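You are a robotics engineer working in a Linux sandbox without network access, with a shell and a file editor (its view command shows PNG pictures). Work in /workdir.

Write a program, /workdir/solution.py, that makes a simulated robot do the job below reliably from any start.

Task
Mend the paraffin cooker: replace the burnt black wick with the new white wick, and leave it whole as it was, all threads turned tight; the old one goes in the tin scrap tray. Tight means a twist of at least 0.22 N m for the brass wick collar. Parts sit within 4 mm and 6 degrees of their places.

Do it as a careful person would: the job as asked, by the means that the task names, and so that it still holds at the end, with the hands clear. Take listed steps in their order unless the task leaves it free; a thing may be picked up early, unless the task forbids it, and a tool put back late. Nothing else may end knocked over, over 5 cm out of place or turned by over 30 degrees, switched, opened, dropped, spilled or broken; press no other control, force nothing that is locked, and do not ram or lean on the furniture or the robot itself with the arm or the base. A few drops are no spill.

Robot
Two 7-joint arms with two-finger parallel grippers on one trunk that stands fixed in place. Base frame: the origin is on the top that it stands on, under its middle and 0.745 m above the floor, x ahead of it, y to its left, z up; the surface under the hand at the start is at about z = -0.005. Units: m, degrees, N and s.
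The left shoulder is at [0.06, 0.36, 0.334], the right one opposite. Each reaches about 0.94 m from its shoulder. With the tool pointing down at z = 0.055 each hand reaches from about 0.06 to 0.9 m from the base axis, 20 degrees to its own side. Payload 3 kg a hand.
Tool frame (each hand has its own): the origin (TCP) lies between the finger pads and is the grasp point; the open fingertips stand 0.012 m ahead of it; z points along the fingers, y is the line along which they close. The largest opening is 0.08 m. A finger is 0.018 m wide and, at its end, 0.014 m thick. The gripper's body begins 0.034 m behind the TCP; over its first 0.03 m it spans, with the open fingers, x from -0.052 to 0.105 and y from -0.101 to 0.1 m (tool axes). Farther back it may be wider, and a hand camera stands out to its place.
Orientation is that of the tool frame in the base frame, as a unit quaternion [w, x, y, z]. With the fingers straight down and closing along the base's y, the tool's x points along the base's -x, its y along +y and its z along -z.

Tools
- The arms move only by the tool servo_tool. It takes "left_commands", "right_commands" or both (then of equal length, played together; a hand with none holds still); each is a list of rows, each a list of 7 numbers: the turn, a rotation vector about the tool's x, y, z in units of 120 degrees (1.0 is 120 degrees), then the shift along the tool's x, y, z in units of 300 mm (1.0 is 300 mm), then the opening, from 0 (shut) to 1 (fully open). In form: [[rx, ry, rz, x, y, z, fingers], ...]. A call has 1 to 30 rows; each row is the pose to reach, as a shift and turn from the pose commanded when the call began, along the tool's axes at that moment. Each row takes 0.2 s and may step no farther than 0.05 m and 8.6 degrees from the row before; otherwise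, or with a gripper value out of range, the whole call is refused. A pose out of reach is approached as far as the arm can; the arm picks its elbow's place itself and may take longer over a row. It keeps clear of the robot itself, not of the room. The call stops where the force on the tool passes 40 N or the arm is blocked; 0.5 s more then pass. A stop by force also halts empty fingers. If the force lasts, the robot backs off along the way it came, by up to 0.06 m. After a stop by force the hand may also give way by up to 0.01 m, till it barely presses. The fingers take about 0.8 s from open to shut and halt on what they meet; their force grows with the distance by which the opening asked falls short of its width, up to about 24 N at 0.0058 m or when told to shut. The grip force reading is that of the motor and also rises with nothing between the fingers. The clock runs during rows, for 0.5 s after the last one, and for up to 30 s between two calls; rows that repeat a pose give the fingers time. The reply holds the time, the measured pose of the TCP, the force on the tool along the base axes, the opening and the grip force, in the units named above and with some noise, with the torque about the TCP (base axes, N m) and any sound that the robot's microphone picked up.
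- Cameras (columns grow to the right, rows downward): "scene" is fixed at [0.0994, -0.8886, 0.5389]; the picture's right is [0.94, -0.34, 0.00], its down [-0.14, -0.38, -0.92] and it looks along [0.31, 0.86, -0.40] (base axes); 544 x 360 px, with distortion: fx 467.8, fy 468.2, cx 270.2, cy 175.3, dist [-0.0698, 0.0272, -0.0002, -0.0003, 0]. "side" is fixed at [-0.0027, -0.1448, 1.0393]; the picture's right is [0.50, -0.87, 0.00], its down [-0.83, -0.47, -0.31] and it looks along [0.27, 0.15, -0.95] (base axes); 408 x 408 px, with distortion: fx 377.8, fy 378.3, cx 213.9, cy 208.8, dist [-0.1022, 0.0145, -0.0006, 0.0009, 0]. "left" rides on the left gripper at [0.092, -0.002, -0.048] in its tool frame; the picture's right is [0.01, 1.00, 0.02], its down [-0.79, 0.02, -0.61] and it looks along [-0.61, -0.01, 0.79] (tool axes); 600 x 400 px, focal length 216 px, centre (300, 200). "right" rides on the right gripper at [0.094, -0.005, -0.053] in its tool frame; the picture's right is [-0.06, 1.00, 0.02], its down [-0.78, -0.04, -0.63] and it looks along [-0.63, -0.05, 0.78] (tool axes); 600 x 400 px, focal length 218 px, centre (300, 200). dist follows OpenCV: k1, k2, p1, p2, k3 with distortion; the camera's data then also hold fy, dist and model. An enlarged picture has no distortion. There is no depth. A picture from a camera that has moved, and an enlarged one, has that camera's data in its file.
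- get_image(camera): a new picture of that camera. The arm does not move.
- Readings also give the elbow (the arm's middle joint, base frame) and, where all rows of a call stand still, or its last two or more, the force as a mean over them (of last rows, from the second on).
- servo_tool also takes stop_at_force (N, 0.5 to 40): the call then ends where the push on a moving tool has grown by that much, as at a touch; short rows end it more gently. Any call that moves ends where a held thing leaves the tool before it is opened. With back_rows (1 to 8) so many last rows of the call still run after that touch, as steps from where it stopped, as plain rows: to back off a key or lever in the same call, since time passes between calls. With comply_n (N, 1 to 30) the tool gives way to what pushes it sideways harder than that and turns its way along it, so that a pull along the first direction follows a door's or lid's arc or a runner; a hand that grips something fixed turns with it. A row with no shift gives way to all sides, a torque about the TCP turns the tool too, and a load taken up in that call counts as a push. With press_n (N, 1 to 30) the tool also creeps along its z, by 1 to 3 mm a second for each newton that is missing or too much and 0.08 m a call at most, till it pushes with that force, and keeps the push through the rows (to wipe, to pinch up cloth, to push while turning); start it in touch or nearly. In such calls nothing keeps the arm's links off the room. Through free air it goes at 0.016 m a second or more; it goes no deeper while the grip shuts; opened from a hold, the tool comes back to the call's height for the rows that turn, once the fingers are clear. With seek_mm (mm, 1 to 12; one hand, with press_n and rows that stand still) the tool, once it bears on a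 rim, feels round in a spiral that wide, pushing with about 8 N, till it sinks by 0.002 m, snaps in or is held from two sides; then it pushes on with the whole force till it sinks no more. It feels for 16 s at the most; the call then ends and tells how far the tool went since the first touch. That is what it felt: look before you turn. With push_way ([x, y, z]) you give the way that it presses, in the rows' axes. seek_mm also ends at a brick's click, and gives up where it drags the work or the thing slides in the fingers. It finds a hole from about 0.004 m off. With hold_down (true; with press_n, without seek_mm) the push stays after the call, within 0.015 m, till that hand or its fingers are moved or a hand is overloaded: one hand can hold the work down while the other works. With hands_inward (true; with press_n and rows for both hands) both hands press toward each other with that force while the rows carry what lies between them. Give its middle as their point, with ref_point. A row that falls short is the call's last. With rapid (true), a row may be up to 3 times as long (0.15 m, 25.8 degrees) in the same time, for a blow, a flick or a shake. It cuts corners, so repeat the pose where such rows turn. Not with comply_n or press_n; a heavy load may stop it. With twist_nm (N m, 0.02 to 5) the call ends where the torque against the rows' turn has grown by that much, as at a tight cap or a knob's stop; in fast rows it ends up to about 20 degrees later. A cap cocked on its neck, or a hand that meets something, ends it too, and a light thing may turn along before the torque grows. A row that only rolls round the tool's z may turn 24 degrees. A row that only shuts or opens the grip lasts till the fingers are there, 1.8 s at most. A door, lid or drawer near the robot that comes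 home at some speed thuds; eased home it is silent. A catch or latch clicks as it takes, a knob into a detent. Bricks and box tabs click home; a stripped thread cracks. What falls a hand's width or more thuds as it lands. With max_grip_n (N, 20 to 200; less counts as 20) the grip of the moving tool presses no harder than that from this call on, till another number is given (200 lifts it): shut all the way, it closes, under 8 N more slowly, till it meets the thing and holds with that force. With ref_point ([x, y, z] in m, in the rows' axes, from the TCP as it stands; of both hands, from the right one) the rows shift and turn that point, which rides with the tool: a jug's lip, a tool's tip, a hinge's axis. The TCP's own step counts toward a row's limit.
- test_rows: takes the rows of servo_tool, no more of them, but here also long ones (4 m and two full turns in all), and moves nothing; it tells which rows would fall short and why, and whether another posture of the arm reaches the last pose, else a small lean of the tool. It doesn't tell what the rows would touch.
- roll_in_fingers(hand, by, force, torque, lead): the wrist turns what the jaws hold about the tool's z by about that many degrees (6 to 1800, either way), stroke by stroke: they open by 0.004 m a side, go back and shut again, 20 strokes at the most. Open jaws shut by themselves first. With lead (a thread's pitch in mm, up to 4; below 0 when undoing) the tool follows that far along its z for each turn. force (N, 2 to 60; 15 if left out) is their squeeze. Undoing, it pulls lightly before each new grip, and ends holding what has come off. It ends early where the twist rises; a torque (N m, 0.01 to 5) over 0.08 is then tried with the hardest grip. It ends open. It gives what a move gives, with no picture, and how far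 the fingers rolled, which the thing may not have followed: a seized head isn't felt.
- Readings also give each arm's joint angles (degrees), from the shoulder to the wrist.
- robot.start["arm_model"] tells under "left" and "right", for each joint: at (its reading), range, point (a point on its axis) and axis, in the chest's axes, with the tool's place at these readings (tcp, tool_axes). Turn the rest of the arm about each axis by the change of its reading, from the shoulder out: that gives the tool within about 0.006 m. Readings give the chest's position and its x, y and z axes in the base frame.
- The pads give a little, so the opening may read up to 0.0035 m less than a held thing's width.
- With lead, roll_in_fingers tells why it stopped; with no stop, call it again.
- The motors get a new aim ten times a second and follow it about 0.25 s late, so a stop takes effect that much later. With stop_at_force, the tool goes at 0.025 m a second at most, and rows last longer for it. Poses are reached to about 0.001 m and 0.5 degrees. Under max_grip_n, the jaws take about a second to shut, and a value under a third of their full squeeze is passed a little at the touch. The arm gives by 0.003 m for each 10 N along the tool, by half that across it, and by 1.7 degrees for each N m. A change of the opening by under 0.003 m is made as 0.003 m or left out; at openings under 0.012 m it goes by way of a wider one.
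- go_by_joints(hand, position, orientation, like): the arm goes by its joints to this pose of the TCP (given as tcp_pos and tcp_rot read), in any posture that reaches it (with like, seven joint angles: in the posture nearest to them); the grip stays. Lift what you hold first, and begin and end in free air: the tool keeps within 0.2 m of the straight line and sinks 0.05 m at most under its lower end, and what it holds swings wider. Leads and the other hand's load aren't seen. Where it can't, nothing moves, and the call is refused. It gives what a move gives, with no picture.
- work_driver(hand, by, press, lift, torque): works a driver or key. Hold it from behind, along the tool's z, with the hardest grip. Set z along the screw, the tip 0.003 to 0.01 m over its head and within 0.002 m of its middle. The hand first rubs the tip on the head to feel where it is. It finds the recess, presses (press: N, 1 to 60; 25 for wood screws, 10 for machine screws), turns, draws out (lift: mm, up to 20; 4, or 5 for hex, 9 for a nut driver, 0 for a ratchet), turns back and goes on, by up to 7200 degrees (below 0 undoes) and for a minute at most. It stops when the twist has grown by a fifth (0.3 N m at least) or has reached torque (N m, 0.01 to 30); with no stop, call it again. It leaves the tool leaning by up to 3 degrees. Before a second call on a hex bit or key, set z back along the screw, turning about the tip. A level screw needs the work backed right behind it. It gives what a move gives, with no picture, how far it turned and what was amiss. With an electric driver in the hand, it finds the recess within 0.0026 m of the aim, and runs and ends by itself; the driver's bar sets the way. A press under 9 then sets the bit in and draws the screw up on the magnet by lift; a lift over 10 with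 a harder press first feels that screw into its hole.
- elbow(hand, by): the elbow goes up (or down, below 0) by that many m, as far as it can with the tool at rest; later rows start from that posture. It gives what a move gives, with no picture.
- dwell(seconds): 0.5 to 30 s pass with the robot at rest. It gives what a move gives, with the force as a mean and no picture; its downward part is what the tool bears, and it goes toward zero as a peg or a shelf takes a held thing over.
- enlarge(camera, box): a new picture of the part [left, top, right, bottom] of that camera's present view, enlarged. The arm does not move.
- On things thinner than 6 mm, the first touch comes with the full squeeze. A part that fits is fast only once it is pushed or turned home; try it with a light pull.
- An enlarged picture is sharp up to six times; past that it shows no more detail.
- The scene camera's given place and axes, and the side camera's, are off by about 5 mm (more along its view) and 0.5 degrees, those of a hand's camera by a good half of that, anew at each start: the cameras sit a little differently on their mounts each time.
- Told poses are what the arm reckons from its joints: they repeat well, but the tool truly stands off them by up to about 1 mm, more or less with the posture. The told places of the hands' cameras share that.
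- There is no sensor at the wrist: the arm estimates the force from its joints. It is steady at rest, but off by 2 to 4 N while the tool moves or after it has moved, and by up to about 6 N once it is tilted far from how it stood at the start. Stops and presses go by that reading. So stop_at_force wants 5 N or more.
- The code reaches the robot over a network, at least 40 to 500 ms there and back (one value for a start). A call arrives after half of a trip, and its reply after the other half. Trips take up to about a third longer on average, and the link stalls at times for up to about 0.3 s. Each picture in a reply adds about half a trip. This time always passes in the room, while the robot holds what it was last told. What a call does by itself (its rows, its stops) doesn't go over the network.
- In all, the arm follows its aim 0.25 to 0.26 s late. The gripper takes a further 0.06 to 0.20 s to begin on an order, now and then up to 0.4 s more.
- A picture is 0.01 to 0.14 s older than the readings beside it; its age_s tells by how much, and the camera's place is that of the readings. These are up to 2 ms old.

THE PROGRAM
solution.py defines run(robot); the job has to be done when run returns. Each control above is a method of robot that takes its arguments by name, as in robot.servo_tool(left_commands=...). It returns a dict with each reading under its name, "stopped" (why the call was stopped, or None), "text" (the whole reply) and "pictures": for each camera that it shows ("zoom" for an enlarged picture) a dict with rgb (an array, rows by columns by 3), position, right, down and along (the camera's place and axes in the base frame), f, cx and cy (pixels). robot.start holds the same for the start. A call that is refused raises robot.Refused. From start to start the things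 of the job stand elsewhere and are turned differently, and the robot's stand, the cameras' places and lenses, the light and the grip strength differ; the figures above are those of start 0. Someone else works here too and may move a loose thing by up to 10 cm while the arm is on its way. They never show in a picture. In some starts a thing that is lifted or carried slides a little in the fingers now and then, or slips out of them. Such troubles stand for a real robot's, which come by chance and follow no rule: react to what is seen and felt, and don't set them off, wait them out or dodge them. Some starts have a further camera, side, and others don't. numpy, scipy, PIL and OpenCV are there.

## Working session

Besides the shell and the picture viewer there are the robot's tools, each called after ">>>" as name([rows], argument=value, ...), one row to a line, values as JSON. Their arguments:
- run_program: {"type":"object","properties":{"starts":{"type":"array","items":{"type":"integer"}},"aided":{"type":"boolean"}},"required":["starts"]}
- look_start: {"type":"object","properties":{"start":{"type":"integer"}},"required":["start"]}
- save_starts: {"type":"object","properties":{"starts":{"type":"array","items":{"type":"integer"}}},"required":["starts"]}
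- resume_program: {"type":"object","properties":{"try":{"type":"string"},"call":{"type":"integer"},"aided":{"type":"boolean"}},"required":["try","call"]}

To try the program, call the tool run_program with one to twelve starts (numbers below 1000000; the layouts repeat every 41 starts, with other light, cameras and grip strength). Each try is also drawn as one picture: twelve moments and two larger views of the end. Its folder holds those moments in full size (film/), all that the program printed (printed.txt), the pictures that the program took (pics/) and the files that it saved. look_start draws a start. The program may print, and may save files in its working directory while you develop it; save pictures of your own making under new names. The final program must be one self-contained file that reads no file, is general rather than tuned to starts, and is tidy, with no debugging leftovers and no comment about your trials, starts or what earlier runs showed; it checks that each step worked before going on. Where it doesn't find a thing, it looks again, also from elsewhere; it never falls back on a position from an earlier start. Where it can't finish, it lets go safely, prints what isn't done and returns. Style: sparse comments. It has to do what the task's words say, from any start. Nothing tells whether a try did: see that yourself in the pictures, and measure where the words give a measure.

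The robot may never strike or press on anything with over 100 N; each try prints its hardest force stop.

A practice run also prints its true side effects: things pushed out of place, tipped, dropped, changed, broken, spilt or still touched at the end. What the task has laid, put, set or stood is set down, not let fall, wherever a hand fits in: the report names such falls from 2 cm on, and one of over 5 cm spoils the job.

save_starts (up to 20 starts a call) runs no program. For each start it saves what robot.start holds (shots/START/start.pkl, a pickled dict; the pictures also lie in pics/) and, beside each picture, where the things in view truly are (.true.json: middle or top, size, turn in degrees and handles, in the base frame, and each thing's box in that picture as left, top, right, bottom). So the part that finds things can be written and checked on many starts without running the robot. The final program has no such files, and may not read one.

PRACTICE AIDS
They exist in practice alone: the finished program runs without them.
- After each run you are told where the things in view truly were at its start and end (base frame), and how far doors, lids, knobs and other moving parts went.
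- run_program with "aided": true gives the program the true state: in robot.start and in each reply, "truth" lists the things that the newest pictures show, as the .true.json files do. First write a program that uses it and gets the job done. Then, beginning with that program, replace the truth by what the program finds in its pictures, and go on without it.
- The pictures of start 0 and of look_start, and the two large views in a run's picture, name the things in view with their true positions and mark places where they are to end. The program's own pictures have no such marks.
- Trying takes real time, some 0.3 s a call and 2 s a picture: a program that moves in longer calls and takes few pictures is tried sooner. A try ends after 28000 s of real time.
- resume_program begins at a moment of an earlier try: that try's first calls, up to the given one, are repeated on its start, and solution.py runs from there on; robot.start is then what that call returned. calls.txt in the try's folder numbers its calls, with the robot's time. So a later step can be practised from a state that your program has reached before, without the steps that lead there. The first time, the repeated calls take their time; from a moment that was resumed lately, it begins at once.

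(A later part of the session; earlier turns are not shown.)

```bash
cd /workdir && cat src/e_find.py src/f_plan.py
```

```text
# ---------------------------------------------------------------- finding things

def find_cooker(views):
    """Where green surrounds orange, roughly."""
    spots = shifts(grid(np.arange(0, 0.8, 0.008), np.arange(-0.8, 0.8, 0.008), [TOP]))
    around = way(np.arange(0, 360, 20))
    score = 0
    for view in views:
        green = view.tone[..., 1] - view.tone[..., 0]
        deck, casing, table = (sample(green, view.project(place(spots, r * around + z * UP))).mean(1)
                               for r, z in ((0.078, 0.052), (0.03, 0.11), (0.14, 0)))
        score = score + np.maximum(np.minimum(deck - casing, deck - table), 0)
    return spots[score.argmax()]


def in_line(view, body, aside, deep):
    """The body shifted to where this one picture has it, whatever the camera's error."""
    ray = unit(body.middle - view.eye)
    across = unit(np.cross(ray, view.pose[:3, 1]))
    body = slide([view], body, (aside, aside, deep / 3), axes=np.array([across, np.cross(ray, across), 3 * ray]))
    return fit([view], body, [0.004] * 3 + [0.5] * 3)


def pad_offset(views):
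    """Where one camera's pictures have the open fingers, in the tool's axes."""
    views = [copy.copy(view) for view in views]
    for view in views:
        view.hand = view.hand.at(np.eye(4))
    pads = slide(views, Body(PADS), (0.009, 0.009, 0.007), axes=(views[0].pose[:3, :3] * [1, 1, 2]).T)
    return fit(views, pads, [0.003] * 3 + [0] * 3, reaches=(0.001, 0.0005, 0.0003)).pose[:3, 3]


def calibrate(views, cooker, aside, deep):
    """The cooker's place and size together with each camera's error, from several sides."""
    fixes = list({id(view.fix): view.fix for view in views}.values())
    for fix in fixes:
        fix[:3] -= pad_offset([view for view in views if view.fix is fix])
    by_pads = np.array(fixes) * [1, 1, 1, 0, 0, 0]
    pairs = [[(*pair[:4], 12) for pair in pair_edges(v, [in_line(v, cooker, aside, deep)], (), 0.001)]
             for v in views]

    def build(x):
        for fix, value in zip(fixes, by_pads + x[5:].reshape(-1, 6)):
            fix[:] = value
        pose = shift(x[0], x[1], TOP + x[2] - cooker.pose[2, 3]) @ cooker.pose @ rot("z", x[3])
        return [Body(cooker.shape, pose, cooker.scale + x[4])]

    spread = np.array([0.02, 0.02, 0.008, 3, 0.08] + ([0.0005] * 3 + [0.3] * 3) * len(fixes))
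    x = solve(views, build, np.zeros(len(spread)), 10 * spread, pairs, 5)
    return build(refine(views, build, spread, x=x, reaches=(0.001, 0.0006)))[0]


def scan(views, body, ways, spots, tolerance, others):
    """The body set down on each spot at whichever of the turns matches best, and how well that does."""
    laid, own = body.laid(ways), body.at(np.eye(4))
    scores, shown = np.zeros((len(ways), len(spots))), np.full(len(spots), 0.5)
    tiles = np.unique(np.round(spots / 0.14), axis=0, return_inverse=True)[1].ravel()
    for view in views:
        seen = np.any([view.shows(spots + k * own.middle, (view.hand, *others)) for k in (1, 2)], 0)
        shown += seen
        for tile in np.unique(tiles[seen]):
            some = np.flatnonzero(seen & (tiles == tile))
            centre = spots[some].mean(0)
            for row, pose in zip(scores, laid):
                there = body.at(shift(*centre) @ pose)
                edges, normals = view.outline(there, framed=False)
                few = np.linspace(0, len(edges) - 1, min(len(edges), 64)).astype(int)
                uv = view.project(there.world(edges[few, :3]) + (spots[some] - centre)[:, None])
                row[some] += view.agreement(uv, normals[few], view.pixels(tolerance, centre)).sum(1) / 64
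    return shifts(spots) @ laid[scores.argmax(0)], scores.max(0) / shown


def tipped(tilts):
    """Turns that tip an upright thing by these angles, to all sides."""
    return np.array([rot("z", yaw) @ rot("x", a) for a in tilts
                     for yaw in np.linspace(0, 360, 1 + int(30 * way(a)[1]), endpoint=False)])


def peaks(spots, scores, count, apart_by):
    best, scores = [], scores.copy()
    while len(best) < count and scores.max(initial=0) > 0:
        best.append(scores.argmax())
        scores[norm(spots - spots[best[-1]]) < apart_by] = 0
    return best


def likelier(views, kept, found, others):
    """The place found by search only if it is clearly the better one, and the more so the farther off."""
    doubt = 0.03 + min(8 * apart(kept.pose, found.pose), 0.17)
    return found if match(views, found, others) > match(views, kept, others) + doubt else kept


def on_level(views, body, reach, others, give=0.0):
    """The body moved on its level, within reach, to where the pictures have it."""
    found = slide(views, body, (reach, reach, 0), others)
    lying = abs(body.pose[2, 2]) < 0.99
    if body.folds and not lying:
        found = swivel(views, found, 12, others)
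    spread = 0.002, 0.002, give, *[2000 * give * lying] * 2, lying or bool(body.folds)
    kept, found = (fit(views, b, spread, others) for b in (body, found))
    return likelier(views, kept, found, others)


def anyhow(views, body, others):
    """The body moved and turned freely, also end for end, to where the pictures have it nearby."""
    tries, step = [], 0.06 * body.radius
    leans = np.array([turn([a, b, 0]) for a, b in grid(span(10, 5), span(10, 5))])
    nudges = (shifts(grid(*[span(2 * step, step)] * 3))[:, None] @ leans).reshape(-1, 4, 4)
    centre = body.at(np.eye(4)).middle
    for flip in (0, 180):
        found = body.at(body.pose @ about(centre, rot("x", flip)))
        found = slide(views, found, [6 * step] * 3, others, finest=3 * step)
        for tolerance in (step, 0.6 * step):
            found = best_move(views, found, found.pose @ about(centre, nudges) @ inv(found.pose), tolerance, others)
            if body.folds:
                found = swivel(views, found, 180 / body.folds, others)
            found = fit(views, found, [0.003] * 3 + [4, 4, bool(body.folds)], others, found.pose @ shift(*centre))
        tries.append(found)
    return max(tries, key=lambda found: match(views, found, others) + 0.01 * found.pose[2, 2])


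def stretch(views, body, others, spread):
    """Refine the place, turn and size of something that stands on the table."""
    def build(x):
        return [Body(body.shape, shift(*x[:2]) @ body.pose @ rot("z", x[2]), body.scale + x[3], body.folds)]

    return build(refine(views, build, (0.01, 0.01, 4, spread), others, (0.006, 0.004, 0.003, 0.002)))[0]


def find_leaflet(views, near, others):
    tries = []
    for yaw, size in itertools.product(np.arange(-130, -49, 5), (0.94, 1.0, 1.06)):
        body = Body(LEAFLET, shift(*near) @ rot("z", yaw) @ shift(0, 0.25, 0.002), size)
        edges = LEAFLET.edges[::4]
        offsets = grid(span(0.3, 0.012), span(0.17, 0.008), [0]) @ body.pose[:3, :3].T
        score = 0
        for view in views:
            points = body.world(edges[:, :3]) + offsets[:, None]
            uv, normals = view.normals(points, points + edges[:, 3:] @ body.pose[:3, :3].T / 1000)
            score = score + (view.agreement(uv, normals, 2.8) * sample(view.open, uv / 4)).mean(1)
        tries.append((score.max(), body.at(shift(*offsets[score.argmax()]) @ body.pose)))
    tries = [stretch(views, body, others, 0.05) for _, body in sorted(tries, key=lambda t: -t[0])[:5]]
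    return max(tries, key=lambda body: match(views, body, others, 0.002))


def find_table(views, inside, others):
    """The table's right, far and left edges as (outward normal, distance), round the points inside."""
    centre, along = inside.mean(0), span(0.4, 0.02)
    masks = [view.uncovered(others, centre[2]) for view in views]
    best = -1, None
    for yaw in span(24, 0.75):
        total, edges = 0, []
        for normal in way(yaw + span(90, 90)):
            side = np.cross(UP, normal)
            out = ((inside - centre) @ normal).max() + np.arange(0.005, 0.6, 0.004)
            points = centre + out[:, None, None] * normal + along[:, None] * side
            votes, seen = 0, 25
            for view, mask in zip(views, masks):
                uv, normals = view.normals(points, points + side / 1000)
                weight = sample(mask, uv / 4)
                votes, seen = votes + (view.agreement(uv, normals, 1.4) * weight).sum(1), seen + weight.sum(1)
            score = votes / seen
            first = np.argmax(score >= min(0.6 * score.max(), 0.3))
            total += score[first:first + 4].max()
            edges.append((normal, centre @ normal + out[first]))
        best = max(best, (total, edges), key=lambda t: t[0])
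    return best[1]


# ---------------------------------------------------------------- planning

class Bench:
    """What stands where, and how the arms get about among it."""

    def __init__(self, arms):
        self.arms, self.arm = arms, arms[-1]
        self.parts = cooker_parts()
        self.stand, self.spreader, self.casing, _, _, self.collar, self.burnt, self.wick = self.parts
        self.wick.seated = False
        self.tank, self.fittings, self.tray = Body(TANK), Body(FITTINGS), Body(TRAY, shift(z=-1), folds=2)
        self.leaflet, self.edges, self.shunned, self.missing, self.booked = None, [], [], [], {}
        self.load, self.grip, self.heading, self.caution = None, None, None, 1
        self.ghosts = []  # where lost parts are likely to be

    @property
    def level(self):
        return self.tank.pose[2, 3]

    @property
    def built(self):
        return [self.tank, self.fittings] + [part for part in self.parts if part.seated]

    def partner(self, arm):
        return self.arms[arm is self.arms[0]]

    def seat(self, part):
        return self.tank.pose @ shift(z=part.metres(part.seat)) @ rot("z", part.yaw)

    def move_cooker(self, pose):
        """Its height is the measure of the table's, so the loose things follow in that."""
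        change, rise, built = pose @ inv(self.tank.pose), shift(z=pose[2, 3] - self.level), self.built
        for body in (self.tank, self.fittings, self.tray, *self.parts):
            body.pose = (change if body in built else rise) @ body.pose

    def whole(self, body):
        """A thing with all that is fixed to it, and what may hide it."""
        members = self.built if body is self.tank else [body]
        return joined(*members) if body is self.tank else body, self.covers(*members)

    def put(self, body, found):
        if body is self.tank:
            self.move_cooker(found.pose)
        body.pose, body.scale = found.pose, found.scale

    def aboard(self, part):
        return bool(norm(self.tank.local(part.middle)[:2]) < 45)

    def covers(self, *but):
        """What may hide a thing from a camera."""
        bodies = [self.tank, self.fittings, *self.parts, self.tray, self.leaflet, Body(MOUNTS)]
        return [body for body in bodies if body not in but]

    def obstacles(self, but=None):
        """Bodies, each with the berth to give it."""
        return ([(part.solid, 0.002 if part.seated else 0.008) for part in self.parts if part is not but]
                + [(body, 0.002) for body in (self.tank, self.fittings, self.tray) if body is not but]
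                + [(self.leaflet, 0.015), (Body(MOUNTS), 0.008)])

    def inside(self, points, beyond=(0, 0, 0)):
        return np.min([distance + extra - points @ normal for (normal, distance), extra in zip(self.edges, beyond)], 0)

    def room(self, arm, poses, opening, but=None, grip=None):
        """How far the arm keeps from all but one part, up to 0.03 m; with a grip, it carries that part."""
        points = place(poses, hand_points(opening))
        if grip is not None:
            load = place(poses, but.at(inv(grip)).skin)
            points = np.hstack([points, load, load - 0.02 * self.caution * UP])
        links, girth = arm.links(poses)
        bodies = self.obstacles(but) + [(body, 0.02) for body in self.partner(arm).idle + self.ghosts]
        gaps = [self.inside(points, OVERHANG), (self.inside(links, OVERHANG) - girth) / 2,
                3 * (points[..., 2] - self.level), links[..., 2] - self.level - girth]
        for body, berth in bodies:
            berth *= self.caution
            gaps += [body.gap(points, berth + 0.03) - berth, body.gap(links, 0.15) - girth - berth]
        return np.min([gap.min(1) for gap in gaps], 0)

    def route(self, arm, start, goal, part=None, grip=None):
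        """Legs (pose, bulge) that lead from start to goal over and round the things."""
        ends, hand = np.array([start, goal]), (part.opening if part else WIDE, part, grip)
        at_ends, slack = self.room(arm, ends, *hand) - 0.001, min(arm.posture(ends)[3].min(), 0)
        if at_ends[1] < -0.01:
            return None

        @functools.lru_cache(maxsize=None)
        def margin(leg, height, bulge):
            """The least room on a leg, leaving out what can't be helped near the ends."""
            a, b = (start, raised(start, height), raised(goal, height), goal)[leg:leg + 2]
            length = abs(arm.polar(a) - arm.polar(b)) @ [1, 0.009, 1, 0.002, 0.002, 0.002] + abs(bulge)
            poses = arm.between(a, b, np.linspace(0, 1, int(length / 0.025) + 2), bulge)
            if arm.posture(poses)[3].min() < slack - 0.008:
                return -1
            room = self.room(arm, poses, *hand)
            gone = norm(poses[:, None, :2, 3] - ends[:, :2, 3])
            return room[room < (at_ends + 0.1 * gone).min(1)].min(initial=1)

        ways = itertools.product(np.arange(ends[:, 2, 3].min(), 0.6, 0.025), span(0.15, 0.05), (0.015, 0.007, 0))
        for height, bulge, need in sorted(ways, key=lambda w: w[0] + abs(w[1]) / 2 - 20 * w[2]):
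            if min(margin(0, height, 0), margin(2, height, 0)) >= 0 and margin(1, height, bulge) >= need:
                return [(raised(start, height), 0), (raised(goal, height), bulge), (goal, 0)]

    def detour(self, goal):
        """A route for the arm at work, by way of an easy pose if need be."""
        arm, load = self.arm, (self.load, self.grip)
        legs = self.route(arm, arm.pose, goal, *load)
        for reach, share in itertools.product((0.42, 0.32, 0.52), (0.5, 0, 1)):
            if legs is None:
                _, angle, _, yaw, *_ = arm.polar(arm.pose) * (1 - share) + arm.polar(goal) * share
                via = shift(*arm.shoulder + reach * way(angle) + 0.06 * UP) @ facing(yaw)
                first, second = self.route(arm, arm.pose, via, *load), self.route(arm, via, goal, *load)
                legs = first and second and first + second
        return legs

    def workable(self, arm, part, poses, costs, rise, least=0.0):
        """The tool poses from which the hand can rise straight up, as (cost, index), cheapest first."""
        corners = hand_points(part.opening)[ConvexHull(hand_points(part.opening)).vertices]
        index = np.flatnonzero((poses[:, 2, :3] @ corners.T).min(1) + poses[:, 2, 3] > self.level + 0.0015)
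        poses = poses[index]
        slack = np.minimum(arm.posture(poses)[3], arm.posture(shift(z=rise + 0.03) @ poses)[3])
        slack -= np.where((part is self.collar) & (poses[:, 2, 3] > self.level + 0.05), 0.02, 0.004) + least
        costs = costs[index] + 8 * np.maximum(0.025 - slack, 0)
        failures = sum((np.exp(-norm((poses - T)[:, :2, 3]) / 0.1 - norm((poses - T)[:, :3, 0]))
                        for shy, T in self.shunned if shy is arm), 0 * costs)
        costs += 0.3 * failures
        order = np.array([k for k in np.argsort(costs) if slack[k] > 0 and failures[k] < 5.5 - 3 * self.caution])
        found = []
        for i in range(0, min(len(order), 1500), 24):
            some, room = order[i:i + 24], 1
            for z, opening in [(z, part.opening) for z in (0, rise / 2, rise, rise + 0.03)] + [(part.rise(), WIDE)]:
                room = np.minimum(room, self.room(arm, shift(z=z) @ poses[some], opening, part))
                some, room = some[room > least], room[room > least]
            found = sorted(found + list(zip(costs[some] + 15 * np.maximum(0.015 - room, 0), index[some])))
            while found and found[0][0] <= costs[order[i + 24:1500]].min(initial=np.inf):
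                yield found.pop(0)

    def plan(self, part, places, costs, tilts=None):
        """The best arm, grip and goal. The places are poses for the part or, with tilts, spots to set it on."""
        exact, lift = tilts is None, part.rise(self.aboard(part))
        if not len(places):
            return None
        if self.load:
            choices, lifted = [(0, self.arm, self.grip)], part.pose
        else:
            grips, dislike = part.grips()
            lifted = shift(z=lift) @ part.pose
            choices = [(cost + 0.05 * (arm is not self.arm), arm, grips[k]) for arm in self.arms
                       for cost, k in self.workable(arm, part, part.pose @ grips, dislike, lift)]
        if not exact:
            falls = [a if a < part.brinks[0] else 130 + abs(a - part.rests[1]) for a in np.abs(tilts)]
            costs = np.add.outer(costs, np.array(falls) / 25).ravel()
        best, plan, tried, goals, rise = np.inf, None, set(), places, part.rise(self.aboard(part.at(places[0])))
        for cost, arm, grip in sorted(choices, key=lambda choice: choice[0]):
            kind = (arm, *np.round(inv(grip)[:3, 2:], 3).ravel())
            if cost + costs.min() >= best or (kind in tried and not exact):
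                continue
            tried.add(kind)
            if not exact:
                ways = turns("y", tilts) @ rot("z", 90 - bearing(grip[:, 1]))
                goals = (places[:, None] @ part.laid(ways)).reshape(-1, 4, 4)
            levers = norm((goals @ (grip - shift(*part.at(np.eye(4)).middle)))[:, :2, 3]) * part.awkward
            fair = (cost + costs < best - 0.02) & (levers < 0.048)
            some, totals = goals[fair], cost + costs[fair]
            tops, outward = some[:, :2, 2], unit(some[:, :2, 3] - arm.shoulder[:2])
            totals += norm(tops) - dot(tops, outward)  # a lying part is easiest to right with its top outward
            totals += abs(arm.posture(some @ grip)[2] - arm.posture(lifted @ grip)[2]) / 1500
            ends = self.workable(arm, part, some @ grip, totals, rise, 0 if exact or part is self.burnt else 0.004)
            for total, k in itertools.islice(ends, 0, 40, 8):
                if total < best and self.route(arm, lifted @ grip, shift(z=rise) @ some[k] @ grip, part, grip):
                    best, plan = total, (arm, grip, some[k])
                if total >= best:
                    break
        return plan

    def spots(self, step, margin, but=None):
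        """Places on the bare table."""
        spots = grid(np.arange(0.02, 0.9, step), np.arange(-0.9, 0.9, step), [self.level])
        spots = spots[self.inside(spots) > margin]
        return spots[np.min([body.gap(spots + 0.012 * UP, 0.2) for body, _ in self.obstacles(but)], 0) > margin]

    def parking(self, part):
        """New places on the table where the part has room round it, and their costs."""
        spots = self.spots(0.04 if part.awkward else 0.025, part.radius + 0.02, part)
        tall, low = 0.13 if part.shape.skin[:, 2].max() > 40 else 0.07, part.awkward or part in self.parts[4:]

        def short(distance, gaps):
            return np.maximum(part.radius + distance - gaps, 0)

        fixed = [body.gap(spots + 0.012 * UP, 0.3) for body in self.covers(*self.parts)]
        costs = 0.3 * norm(spots - part.pose[:3, 3]) + 1.5 * np.maximum(0.22 - spots[:, 0], 0)
        costs += (1.5 + 3.5 * low) * short(0.17, np.min(fixed + [self.inside(spots, (1, 0, 0.05))], 0))
        costs += 8 * short(0.09, np.minimum(self.inside(spots), spots[:, 0]))
        costs += 20 * short(0.15, norm(spots - self.tank.pose[:3, 3]))
        for other in {self.tray, *self.parts} - {part, *self.built}:
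            gaps = norm((spots - other.middle)[:, :2])
            costs += 2 * short(0.13, gaps - other.radius) + 4 * short(0.05, gaps - other.radius)
            costs += 20 * short(tall, gaps) * (other is self.tray or not other.away)
        for other, place in self.booked.items():
            costs += 4 * short(tall + 0.07, norm(spots - place)) * (other is not part and self.burnt.seated)
        costs += sum(norm((spots - place)[:, :2]) < 0.05 for place in part.places)
        if part.awkward and tilt(part.pose) > 120:
            spots, costs = np.vstack([spots, spots + 0.014 * UP]), np.r_[costs, costs + 0.7]
        return turned(shifts(spots), costs, 24)

    def book(self):
        """Keep good places for the collar and the inner sleeve, which come off last and need the most room."""
        for part in self.parts[:6]:
            part.pose = shift(z=-1)
        for part in self.parts[5:3:-1]:
            part.pose = self.seat(part)
            part.pose = self.choose(part, None)[-1]
            self.booked[part] = part.pose[:3, 3]
        for part in self.parts[:6]:
            part.pose = self.seat(part)

    def goals(self, part, base):
        """Places, costs and tilts for plan()."""
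        if base is self.tank:
            poses, costs = turned(self.seat(part)[None], [0.5 * (part is not self.wick)], part.folds or 24)
            return poses, costs * (np.arange(len(costs)) > 0) * (not part.awkward)
        if base is self.tray:
            spots = grid(span(0.018, 0.018), span(0.01, 0.01), [0.0035, 0.015])
            tilts = np.r_[part.rests, -part.rests[1]] if part.awkward else [0]
            return *turned(self.tray.pose @ shifts(spots), norm(spots * [10, 10, 60]), 24), tilts
        return *self.parking(part), part.safe_tilts() if tilt(part.pose) > 30 else [0]

    def staging(self, part, base):
        """Poses on the table from which a hand can take the part to its base, found by planning backward."""
        pose, found = part.pose, []
        nearest = min(self.arms, key=lambda arm: norm(arm.shoulder - part.middle))
        for part.awkward in (False, True)[:1 + (tilt(pose) > 30 and part not in (self.collar, self.stand))]:
            places, costs = self.parking(part)
            costs += norm((places[:, :3, 3] - nearest.shoulder)[:, :2]) > 0.72
            part.pose = self.goals(part, base)[0][0]
            for _ in range(4 if part.awkward else 8):
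                plan = self.plan(part, places, costs, [part.rests[1], -part.rests[1]] if part.awkward else [0])
                if not plan:
                    break
                found.append(plan[2])
                costs += 50 * (norm(places[:, :2, 3] - part.at(plan[2]).middle[:2]) < 0.045)
            part.pose = pose
        return turned(np.reshape(found, (-1, 4, 4)), 0.03 * np.arange(len(found)), part.folds or 24)

    def moves(self, part, base):
        """What might be moved where, and by what kind of grip, to bring the part nearer its base; best first."""
        kinds = [part.awkward] if self.load else [False, True]
        for part.awkward in kinds:
            if base and not (part.awkward and part in (self.collar, self.stand)):
                yield part, base, self.goals(part, base)
        if base and not self.load:
            goals = self.staging(part, base)
            for part.awkward in kinds:
                yield part, None, goals
        for part.awkward in kinds:
            yield part, None, self.goals(part, None)
        for other in sorted(self.parts[:6], key=lambda other: norm(other.middle - part.middle)):
            if other.away and not self.load and norm(other.middle - part.middle) < other.radius + 0.13:
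                other.awkward = False
                yield from [(other, None, self.goals(other, None))] * (len(other.places) < 3)

    def choose(self, part, base):
        """The first move that a hand can make, with a narrower berth if need be."""
        part.away = False
        for self.caution in (1, 0.2):
            for mover, target, goals in self.moves(part, base):
                plan = self.plan(mover, *goals)
                if plan:
                    return mover, target, *plan
        raise Trouble(f"no hand can move the {part.name}")

    def vantage(self, point, distance, but, seen):
        """A tool pose that shows the point, unlike those it was seen from."""
        arm = self.arm
        poses = np.array([facing(yaw, pitch) for yaw in range(0, 360, 15) for pitch in (0, 18, 36)] * 3)
        extra = np.repeat([0, 0.06, 0.12], len(poses) // 3)
        cameras = poses @ arm.mount
        poses[:, :3, 3] = point - cameras[:, :3, 3] - (distance + extra[:, None]) * cameras[:, :3, 2]
        _, _, roll, slack = arm.posture(poses)
        costs = 3 * extra + abs(roll - arm.posture(arm.pose)[2]) / 1000
        for T in seen:
            costs += np.maximum(80 - norm(turn_of(inv(T) @ poses)), 0) / 100
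        costs += np.any([body.hides((poses @ arm.mount)[:, :3, 3], point) for body in self.covers(*but)], 0)
        for k in np.argsort(costs):
            if (slack[k] > 0.025 and self.room(arm, poses[k:k + 1], WIDE, self.load, self.grip)[0] > 0.015
                    and self.route(arm, arm.pose, poses[k], self.load, self.grip)):
                return poses[k]

    def resting_pose(self, arm):
        angles = np.sign(arm.shoulder[1]) * np.arange(50, -25, -10)
        poses = np.array([shift(*arm.shoulder + 0.3 * way(a) + 0.26 * UP) @ facing(a) for a in angles])
        return poses[np.argmax(np.minimum(self.room(arm, poses, WIDE), 0.01))]

    def swing(self, point):
        """The widest run of yaws through which the hand can turn round the collar."""
        arm, collar = self.arm, self.collar
        yaws = bearing(point - arm.shoulder) - arm.mid_roll + span(120, 10)
        poses = np.array([shift(*point + 0.002 * UP) @ facing(yaw) for yaw in yaws])
        runs, count = ndimage.label((arm.posture(poses)[3] > 0) & (self.room(arm, poses, collar.opening, collar) > 0))
        yaws = max((yaws[runs == k + 1] for k in range(count)), key=len, default=[])
        if len(yaws) < 4:
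            raise Trouble("the hand has no room to turn the collar")
        return yaws[max(len(yaws) - 21, 0) // 2:][:21]


def turned(poses, costs, count):
    """Each pose at so many turns about its axis."""
    poses = poses[:, None] @ turns("z", np.arange(count) * 360 / count)
    return poses.reshape(-1, 4, 4), np.repeat(costs, count).astype(float)
```

```bash
cd /workdir && sed -n 1,300p src/g_job.py
```

```text
# ---------------------------------------------------------------- the job

class Looker(Bench):
    """Keeps the bench's record true to what the cameras show."""

    def go(self, goal):
        legs, rows = self.detour(goal), 7 if self.arm.cramped else 18
        if legs is None: note('NO WAY', np.round(self.arm.polar(goal), 2)); state(self, 999)  #dev
        for pose, bulge in legs or ():
            if self.arm.move(pose, 0.025 if self.load else 0.036, bulge, rows):
                self.balk(goal)
        if legs is None:
            self.balk(goal)
        self.follow()

    def balk(self, pose):
        self.shunned.append((self.arm, pose))
        raise Again

    def follow(self):
        if self.load:
            self.load.pose = self.arm.pose @ inv(self.grip)

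    def rest(self, arm):
        self.arm = arm
        self.go(self.resting_pose(arm))
        arm.idle = arm.bodies(arm.pose)

    def use(self, arm):
        if arm is not self.arm:
            self.rest(self.arm)
            self.arm = arm

    def tour(self, count, point, distance, but, frame=None):
        """Pictures of the point from so many sides."""
        seen, views = [], []
        while len(views) < count and len(seen) < 5:
            pose = self.vantage(point, distance, but, seen)
            if pose is None:
                break
            seen.append(pose)
            try:
                self.go(pose)
            except Lost:
                raise
            except Again:
                continue
            views.append(self.arm.look(frame))
        return views

    def pictures(self, *where, count=3):
        """A tour by the arm at work and, if that shows too little, by the other."""
        views = self.tour(count, *where)
        if len(views) < count and not self.load:
            self.use(self.partner(self.arm))
            views += self.tour(count - len(views), *where)
        return views

    def size_up(self, cooker):
        for body in (self.tank, self.fittings, *self.parts):
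            body.scale = cooker.scale
        self.tank.pose = self.fittings.pose = cooker.pose
        for part in self.built[2:]:
            part.pose = self.seat(part)

    def overview(self):
        """From high up, roughly: the cooker, the leaflet and the table's edges."""
        views = [arm.look() for arm in self.arms]
        for ahead, height, pitch in ((0.33, 0.45, 28), (0.38, 0.42, 38), (0.3, 0.52, 20)):
            for arm in self.arms:
                arm.move(raised(arm.pose, 0.4))
                arm.move(shift(ahead, arm.pose[1, 3], height) @ facing(0, pitch))
                arm.idle = arm.bodies(arm.pose)
            views += [arm.look() for arm in self.arms]
            cooker = calibrate(views[2:], Body(COOKER, find_cooker(views[2:]), 1.03), 0.04, 0.05)
            others = [cooker, Body(MOUNTS)]
            self.leaflet = find_leaflet(views, cooker.pose[:3, 3], others)
            note('overview', match(views[2:], cooker, (), 0.002), match(views, self.leaflet, others, 0.002))  #dev
            if min(match(views[2:], cooker, (), 0.002), match(views, self.leaflet, others, 0.002)) > 0.3:
                self.size_up(cooker)
                feet = np.vstack([cooker.skin, self.leaflet.skin]) * [1, 1, 0] + self.level * UP
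                self.edges = find_table(views, feet, others + [self.leaflet])
                return views
        raise Trouble("the cooker and its leaflet aren't in sight")

    def survey(self):
        views, close = self.overview(), []
        for arm in self.arms:
            arm.cramped = self.inside(arm.shoulder, OVERHANG) < 0.36
        self.rest(self.arms[1])
        for arm in self.arms:
            self.use(arm)
            close += self.tour(3, self.stand.middle, 0.26, self.built)
        cooker = calibrate(views[2:] + close, Body(COOKER, self.tank.pose, self.tank.scale), 0.01, 0.015)
        self.size_up(cooker)
        for body in (self.stand, self.casing, self.fittings):
            others = self.covers(body, self.stand if body is self.stand else None)
            body.pose = fit(close, swivel(close, body, 180 / body.folds, others), (0, 0, 0, 0, 0, 2), others).pose
        for part in (self.stand, self.casing):
            part.yaw = wrap(bearing((inv(self.fittings.pose) @ part.pose)[:, 0]), 360 / part.folds)
        self.size_up(cooker.at(self.fittings.pose))
        cooker = calibrate(views[2:] + close, joined(*self.built), 0, 0)
        note('cooker', match(close, cooker), self.stand.yaw, self.casing.yaw, [e[1] for e in self.edges])  #dev
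        if match(close, cooker) < 0.45:
            raise Trouble("the cooker doesn't look as expected")
        self.size_up(cooker)
        for body in (self.tray, self.wick):
            guess = next(self.search(views + close, body, cooker.middle, 0.56), (0, body.at(cooker.pose)))[1]
            self.put(body, guess)
            if not self.confirm(body, guess):
                self.find(body)
        self.book()
        self.heading = bearing(self.tank.pose[:, 0])

    def settle(self, views, body, guess):
        """The guess at a thing's place, made to fit the pictures, and how well it does."""
        others = self.whole(body)[1]
        if body in self.parts:
            found = anyhow(views, guess, others)
            flat = on_level(views, found.rested(self.level), 0.004, others, 0.001)
            propped = abs(found.nearest(others)) < 0.004 and found.skin[:, 2].min() > self.level - 0.004
            if not propped or match(views, flat, others) > match(views, found, others) - 0.06:
                found = flat
            if found.nearest(others) < -0.004:
                return 0, found
        else:
            found = on_level(views, guess, 0.016, others)
        if body is self.tank:
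            fittings = swivel(views, self.fittings.at(found.pose), 60, others + [self.tank.at(found.pose)])
            found = on_level(views, found.at(fittings.pose), 0, others)
        if body is self.tray:
            found = stretch(views, found, others, 0.05)
        shown, full = (sum(len(view.outline(found, others, framed)[0]) for view in views) for framed in (True, False))
        mark = min(match(views, found, others), match([view.without(others) for view in views], found, others) + 0.18)
        return mark * min(shown / max(full, 1) * max(len(views) / 1.3, 2), 1), found

    def haunts(self, body, near, step):
        """Sets of turns and spots at which a thing may be: on the table, on the cooker or propped up."""
        table = self.spots(step, 0.035 if body is self.tray else 0.008, body)
        yield turns("z", bearing(body.pose[:, 0]) + np.arange(0, 360 / body.folds if body.folds > 1 else 1, 12)), table
        if body in self.parts:
            disc, every = grid(span(0.09, step), span(0.09, step), [0]), tipped(range(0, 181, 12))
            deck = self.tank.world(48 * UP) + disc
            yield tipped(body.rests), np.vstack([table, deck[norm(disc) < 0.09]])
            heights = np.arange(0, 0.125, step)
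            yield every, np.vstack([deck[norm(disc) < (0.025 if z else 0.09)] + z * UP for z in heights])
            yield every, grid(span(0.14, step), span(0.14, step), [self.level]) + near * [1, 1, 0]

    def search(self, views, body, near, reach):
        """Where the pictures may have a thing and how well, one place after another."""
        whole, others = self.whole(body)
        if body in self.parts and self.aboard(body) and match(views, body.at(self.seat(body)), others, 0.002) > SURE:
            yield self.settle(views, body, body.at(self.seat(body)))
        wiped, step, guesses = [view.without(others) for view in views[:4]], max(0.004, 0.1 * body.radius), []
        for ways, spots in self.haunts(body, near, step):
            spots = spots[norm((spots - near)[:, :2]) < reach]
            poses, scores = scan(wiped, whole, ways, spots, step / 2, others)
            hits = [whole.at(poses[k]) for k in peaks(spots, scores, 20, min(0.02, reach / 4))]
            hits = [hit for hit in hits if body not in self.parts or hit.nearest(others) > -2 * step]
            guesses = sorted(guesses + [self.settle(views, body, hit) for hit in hits[:3]], key=lambda guess: guess[0])
            searched(body, views, guesses[::-1])  #dev
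            if guesses and guesses[-1][0] > 0.3:
                yield guesses[-1]
                guesses = [guess for guess in guesses if norm(guess[1].middle - guesses[-1][1].middle) > 0.01]
        yield from (guess for guess in guesses[-1:] if guess[0] > 0.2)

    def confirm(self, body, guess):
        """Go close to where a thing seems to be and record how it lies, if it is thereabouts."""
        before = body.at(body.pose)
        self.put(body, guess)
        near = [body, self.tray] + self.built * self.aboard(body)
        views = self.pictures(guess.middle, 0.13 + 1.3 * body.radius, near, self.frame(guess))
        nearby = self.search(views, body, guess.middle, 0.03)
        tries = views and itertools.chain([self.settle(views, body, guess)], nearby)
        found = next((found for mark, found in tries if mark > SURER.get(body.shape, SURE)), before)
        confirmed(self, body, views, guess if found is before else found, match(views, found, self.whole(body)[1]) * (found is not before))  #dev
        self.put(body, found)
        if found is not before and body in self.parts:
            self.sort_out(body)
        return found is not before

    def sort_out(self, part):
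        """Tell from its pose whether a part is on its seat, in the tray or well out of the way."""
        off = inv(self.seat(part)) @ part.pose
        part.seated = (norm(off[:2, 3]) < 0.003 and abs(off[2, 3]) < (0.008 if part is self.collar else 0.0025)
                       and tilt(off) < 4 and not (part.folds and abs(wrap(bearing(off[:, 0]), 360 / part.folds)) > 5))
        part.away = part is self.burnt and np.all(abs(self.tray.local(part.middle)) < [45, 35, 34])
        if part.seated:
            part.pose = self.seat(part)
        elif tilt(part.pose) < 4 and apart(part.rested(self.level).pose, part.pose) < 0.004:
            part.pose = part.rested(self.level).pose
            if part is not self.burnt:
                part.away = norm(part.middle - self.tank.middle) > part.radius + 0.22

    def find(self, body):
        """Look for a thing round its last place and then farther off."""
        last, near = body.middle, 0.21 + 1.3 * body.radius
        around = np.vstack([np.r_[last[:2], self.level] + r * way(np.arange(30, 390, 60)) for r in (0.22, 0.45)])
        around = around[(self.inside(around) > 0) & (around[:, 0] > 0)]
        for point, distance in [(last, near), (last, near + 0.11)] + [(point, near + 0.06) for point in around]:
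            for _, guess in self.search(self.pictures(point, distance, self.covers()), body, point, 0.8 * distance):
                if self.confirm(body, guess):
                    return
        raise Trouble("something that the job needs is nowhere to be seen")

    def see(self, body, view=None, reach=0.012):
        """Bring a thing's place up to date from a close picture."""
        view = view or self.arm.look(self.frame(body))
        body = self.tank if body in self.built else body
        whole, others = self.whole(body)
        found = on_level([view], whole, reach, others, 0.001 * (body is self.tank))
        mark = match([view], found, others)
        seen(self, view, body, whole, found, mark, others)  #dev
        if mark < (SURE if body in self.parts and not body.away else 0.3):
            raise Again(body)
        self.put(body, found)

    def see_seated(self, part, views, sure=SURE):
        others = self.covers(part)
        found = fit(views, part, (0.0004, 0.0004, 0.0004, 0.5, 0.5, 0.5), others, reaches=(0.001, 0.0005))
        note('  seated', part.name, match(views, found, others), len(views[0].outline(part, others)[0]), apart(found.pose, part.pose) * 1000, off(part.name, part))  #dev
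        return match(views, found, others) > sure and norm(found.middle - part.middle) < 0.0025

    def see_collar(self, stroke=0):
        """The collar's height and, by the filler cap, how far the tank has followed a stroke."""
        view = self.arm.look(self.frame(self.tank))
        self.see(self.tank, view, 0.006)
        if stroke:
            others = self.covers(self.fittings)
            cap = swivel([view], self.fittings.at(self.tank.pose @ rot("z", -stroke / 2)), abs(stroke) / 2 + 8, others)
            cap = fit([view], cap, (0, 0, 0, 0, 0, 2), others)
            note('  cap', match([view], cap, others, 0.001), bearing(cap.pose[:, 0]))  #dev
            if match([view], cap, others, 0.001) < 0.3:
                raise Again(self.tank)
            self.move_cooker(cap.pose)
        others = self.covers(self.collar)
        collar = slide([view], self.collar.at(shift(z=0.006) @ self.seat(self.collar)), (0, 0, 0.008), others)
        self.collar.pose = fit([view], collar, (0.0003, 0.0003, 0.002, 0, 0, 0), others).pose
        note('  cap z', (self.collar.pose - self.seat(self.collar))[2, 3] * 1000, match([view], self.collar, others))  #dev

    def frame(self, *bodies):
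        """Points that a picture of these things should take in."""
        bodies = [body for body in bodies if body]
        bodies += [self.tank] * any(body in self.built for body in bodies)
        return np.vstack([body.skin + 0.012 * way(a) for body in bodies for a in (0, 120, 240)])

    def see_load(self, view):
        """The load can slide and swing between the pads."""
        self.follow()
        tool, others, found = self.arm.pose, self.covers(self.load), self.load
        for step, angle, count in ((0.002, 4, 7), (0.0007, 1.3, 3)):
            moves = [shift(x, 0, z) @ rot("y", a) for x, z, a in grid(*[span(count, 1)] * 3) * [step, step, angle]]
            found = best_move([view], found, tool @ np.array(moves) @ inv(tool), 0.7 * step, others)
        found = fit([view], found, (0.002, 0.0003, 0.002, 0.1, 2, 0.1), others, tool)
        kept = fit([view], self.load, (0.0004, 0.0003, 0.0004, 0.1, 1, 0.1), others, tool)
        found = likelier([view], kept, found, others)
        held(self, view, found, match([view], found, others), found is kept)  #dev
        self.grip = inv(found.pose) @ tool
        self.follow()


class Mender(Looker):
    def __init__(self, arms):
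        super().__init__(arms)
        self.part, self.clear, self.fumbles = self.stand, 0.0, 0
        self.screwed, self.tight = 0.0, False

    def creep(self, goal, force, pace=0.005):
        if self.arm.move(goal, pace, stop_at_force=force):
            self.balk(goal)
        self.follow()

    def approach(self, part, grip):
        """Bring the open fingers round the part."""
        expected, out = part.pose, part.way_out(part.pose @ grip)
        self.go(shift(*part.rise() * out) @ part.pose @ grip)
        self.see(part)
        if apart(expected, part.pose) > 0.008:
            raise Again
        self.arm.jaws(part.opening)
        for distance in (part.rise() - 0.01, 0):
            self.creep(shift(*distance * out) @ part.pose @ grip, 9)

    def clasp(self, part):
        self.arm.jaws(0)
        if not -0.0055 < self.arm.width - part.thick < (0.007 if part.awkward else 0.0025):
            raise Again(part)

    def take(self, part, grip):
        arm, rise = self.arm, part.rise(self.aboard(part))
        self.approach(part, grip)
        if part is self.collar and part.seated:
            self.unscrew()
            grip = inv(part.pose) @ arm.pose
        else:
            self.clasp(part)
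        x, _, z = (inv(part.pose @ grip) @ arm.pose)[:3, 3]
        self.load, self.grip, part.seated = part, grip @ shift(x, 0, z), False
        self.fumbles, self.clear = 0, arm.pose[2, 3] + rise
        self.creep(shift(z=rise) @ arm.aim, 25)
```

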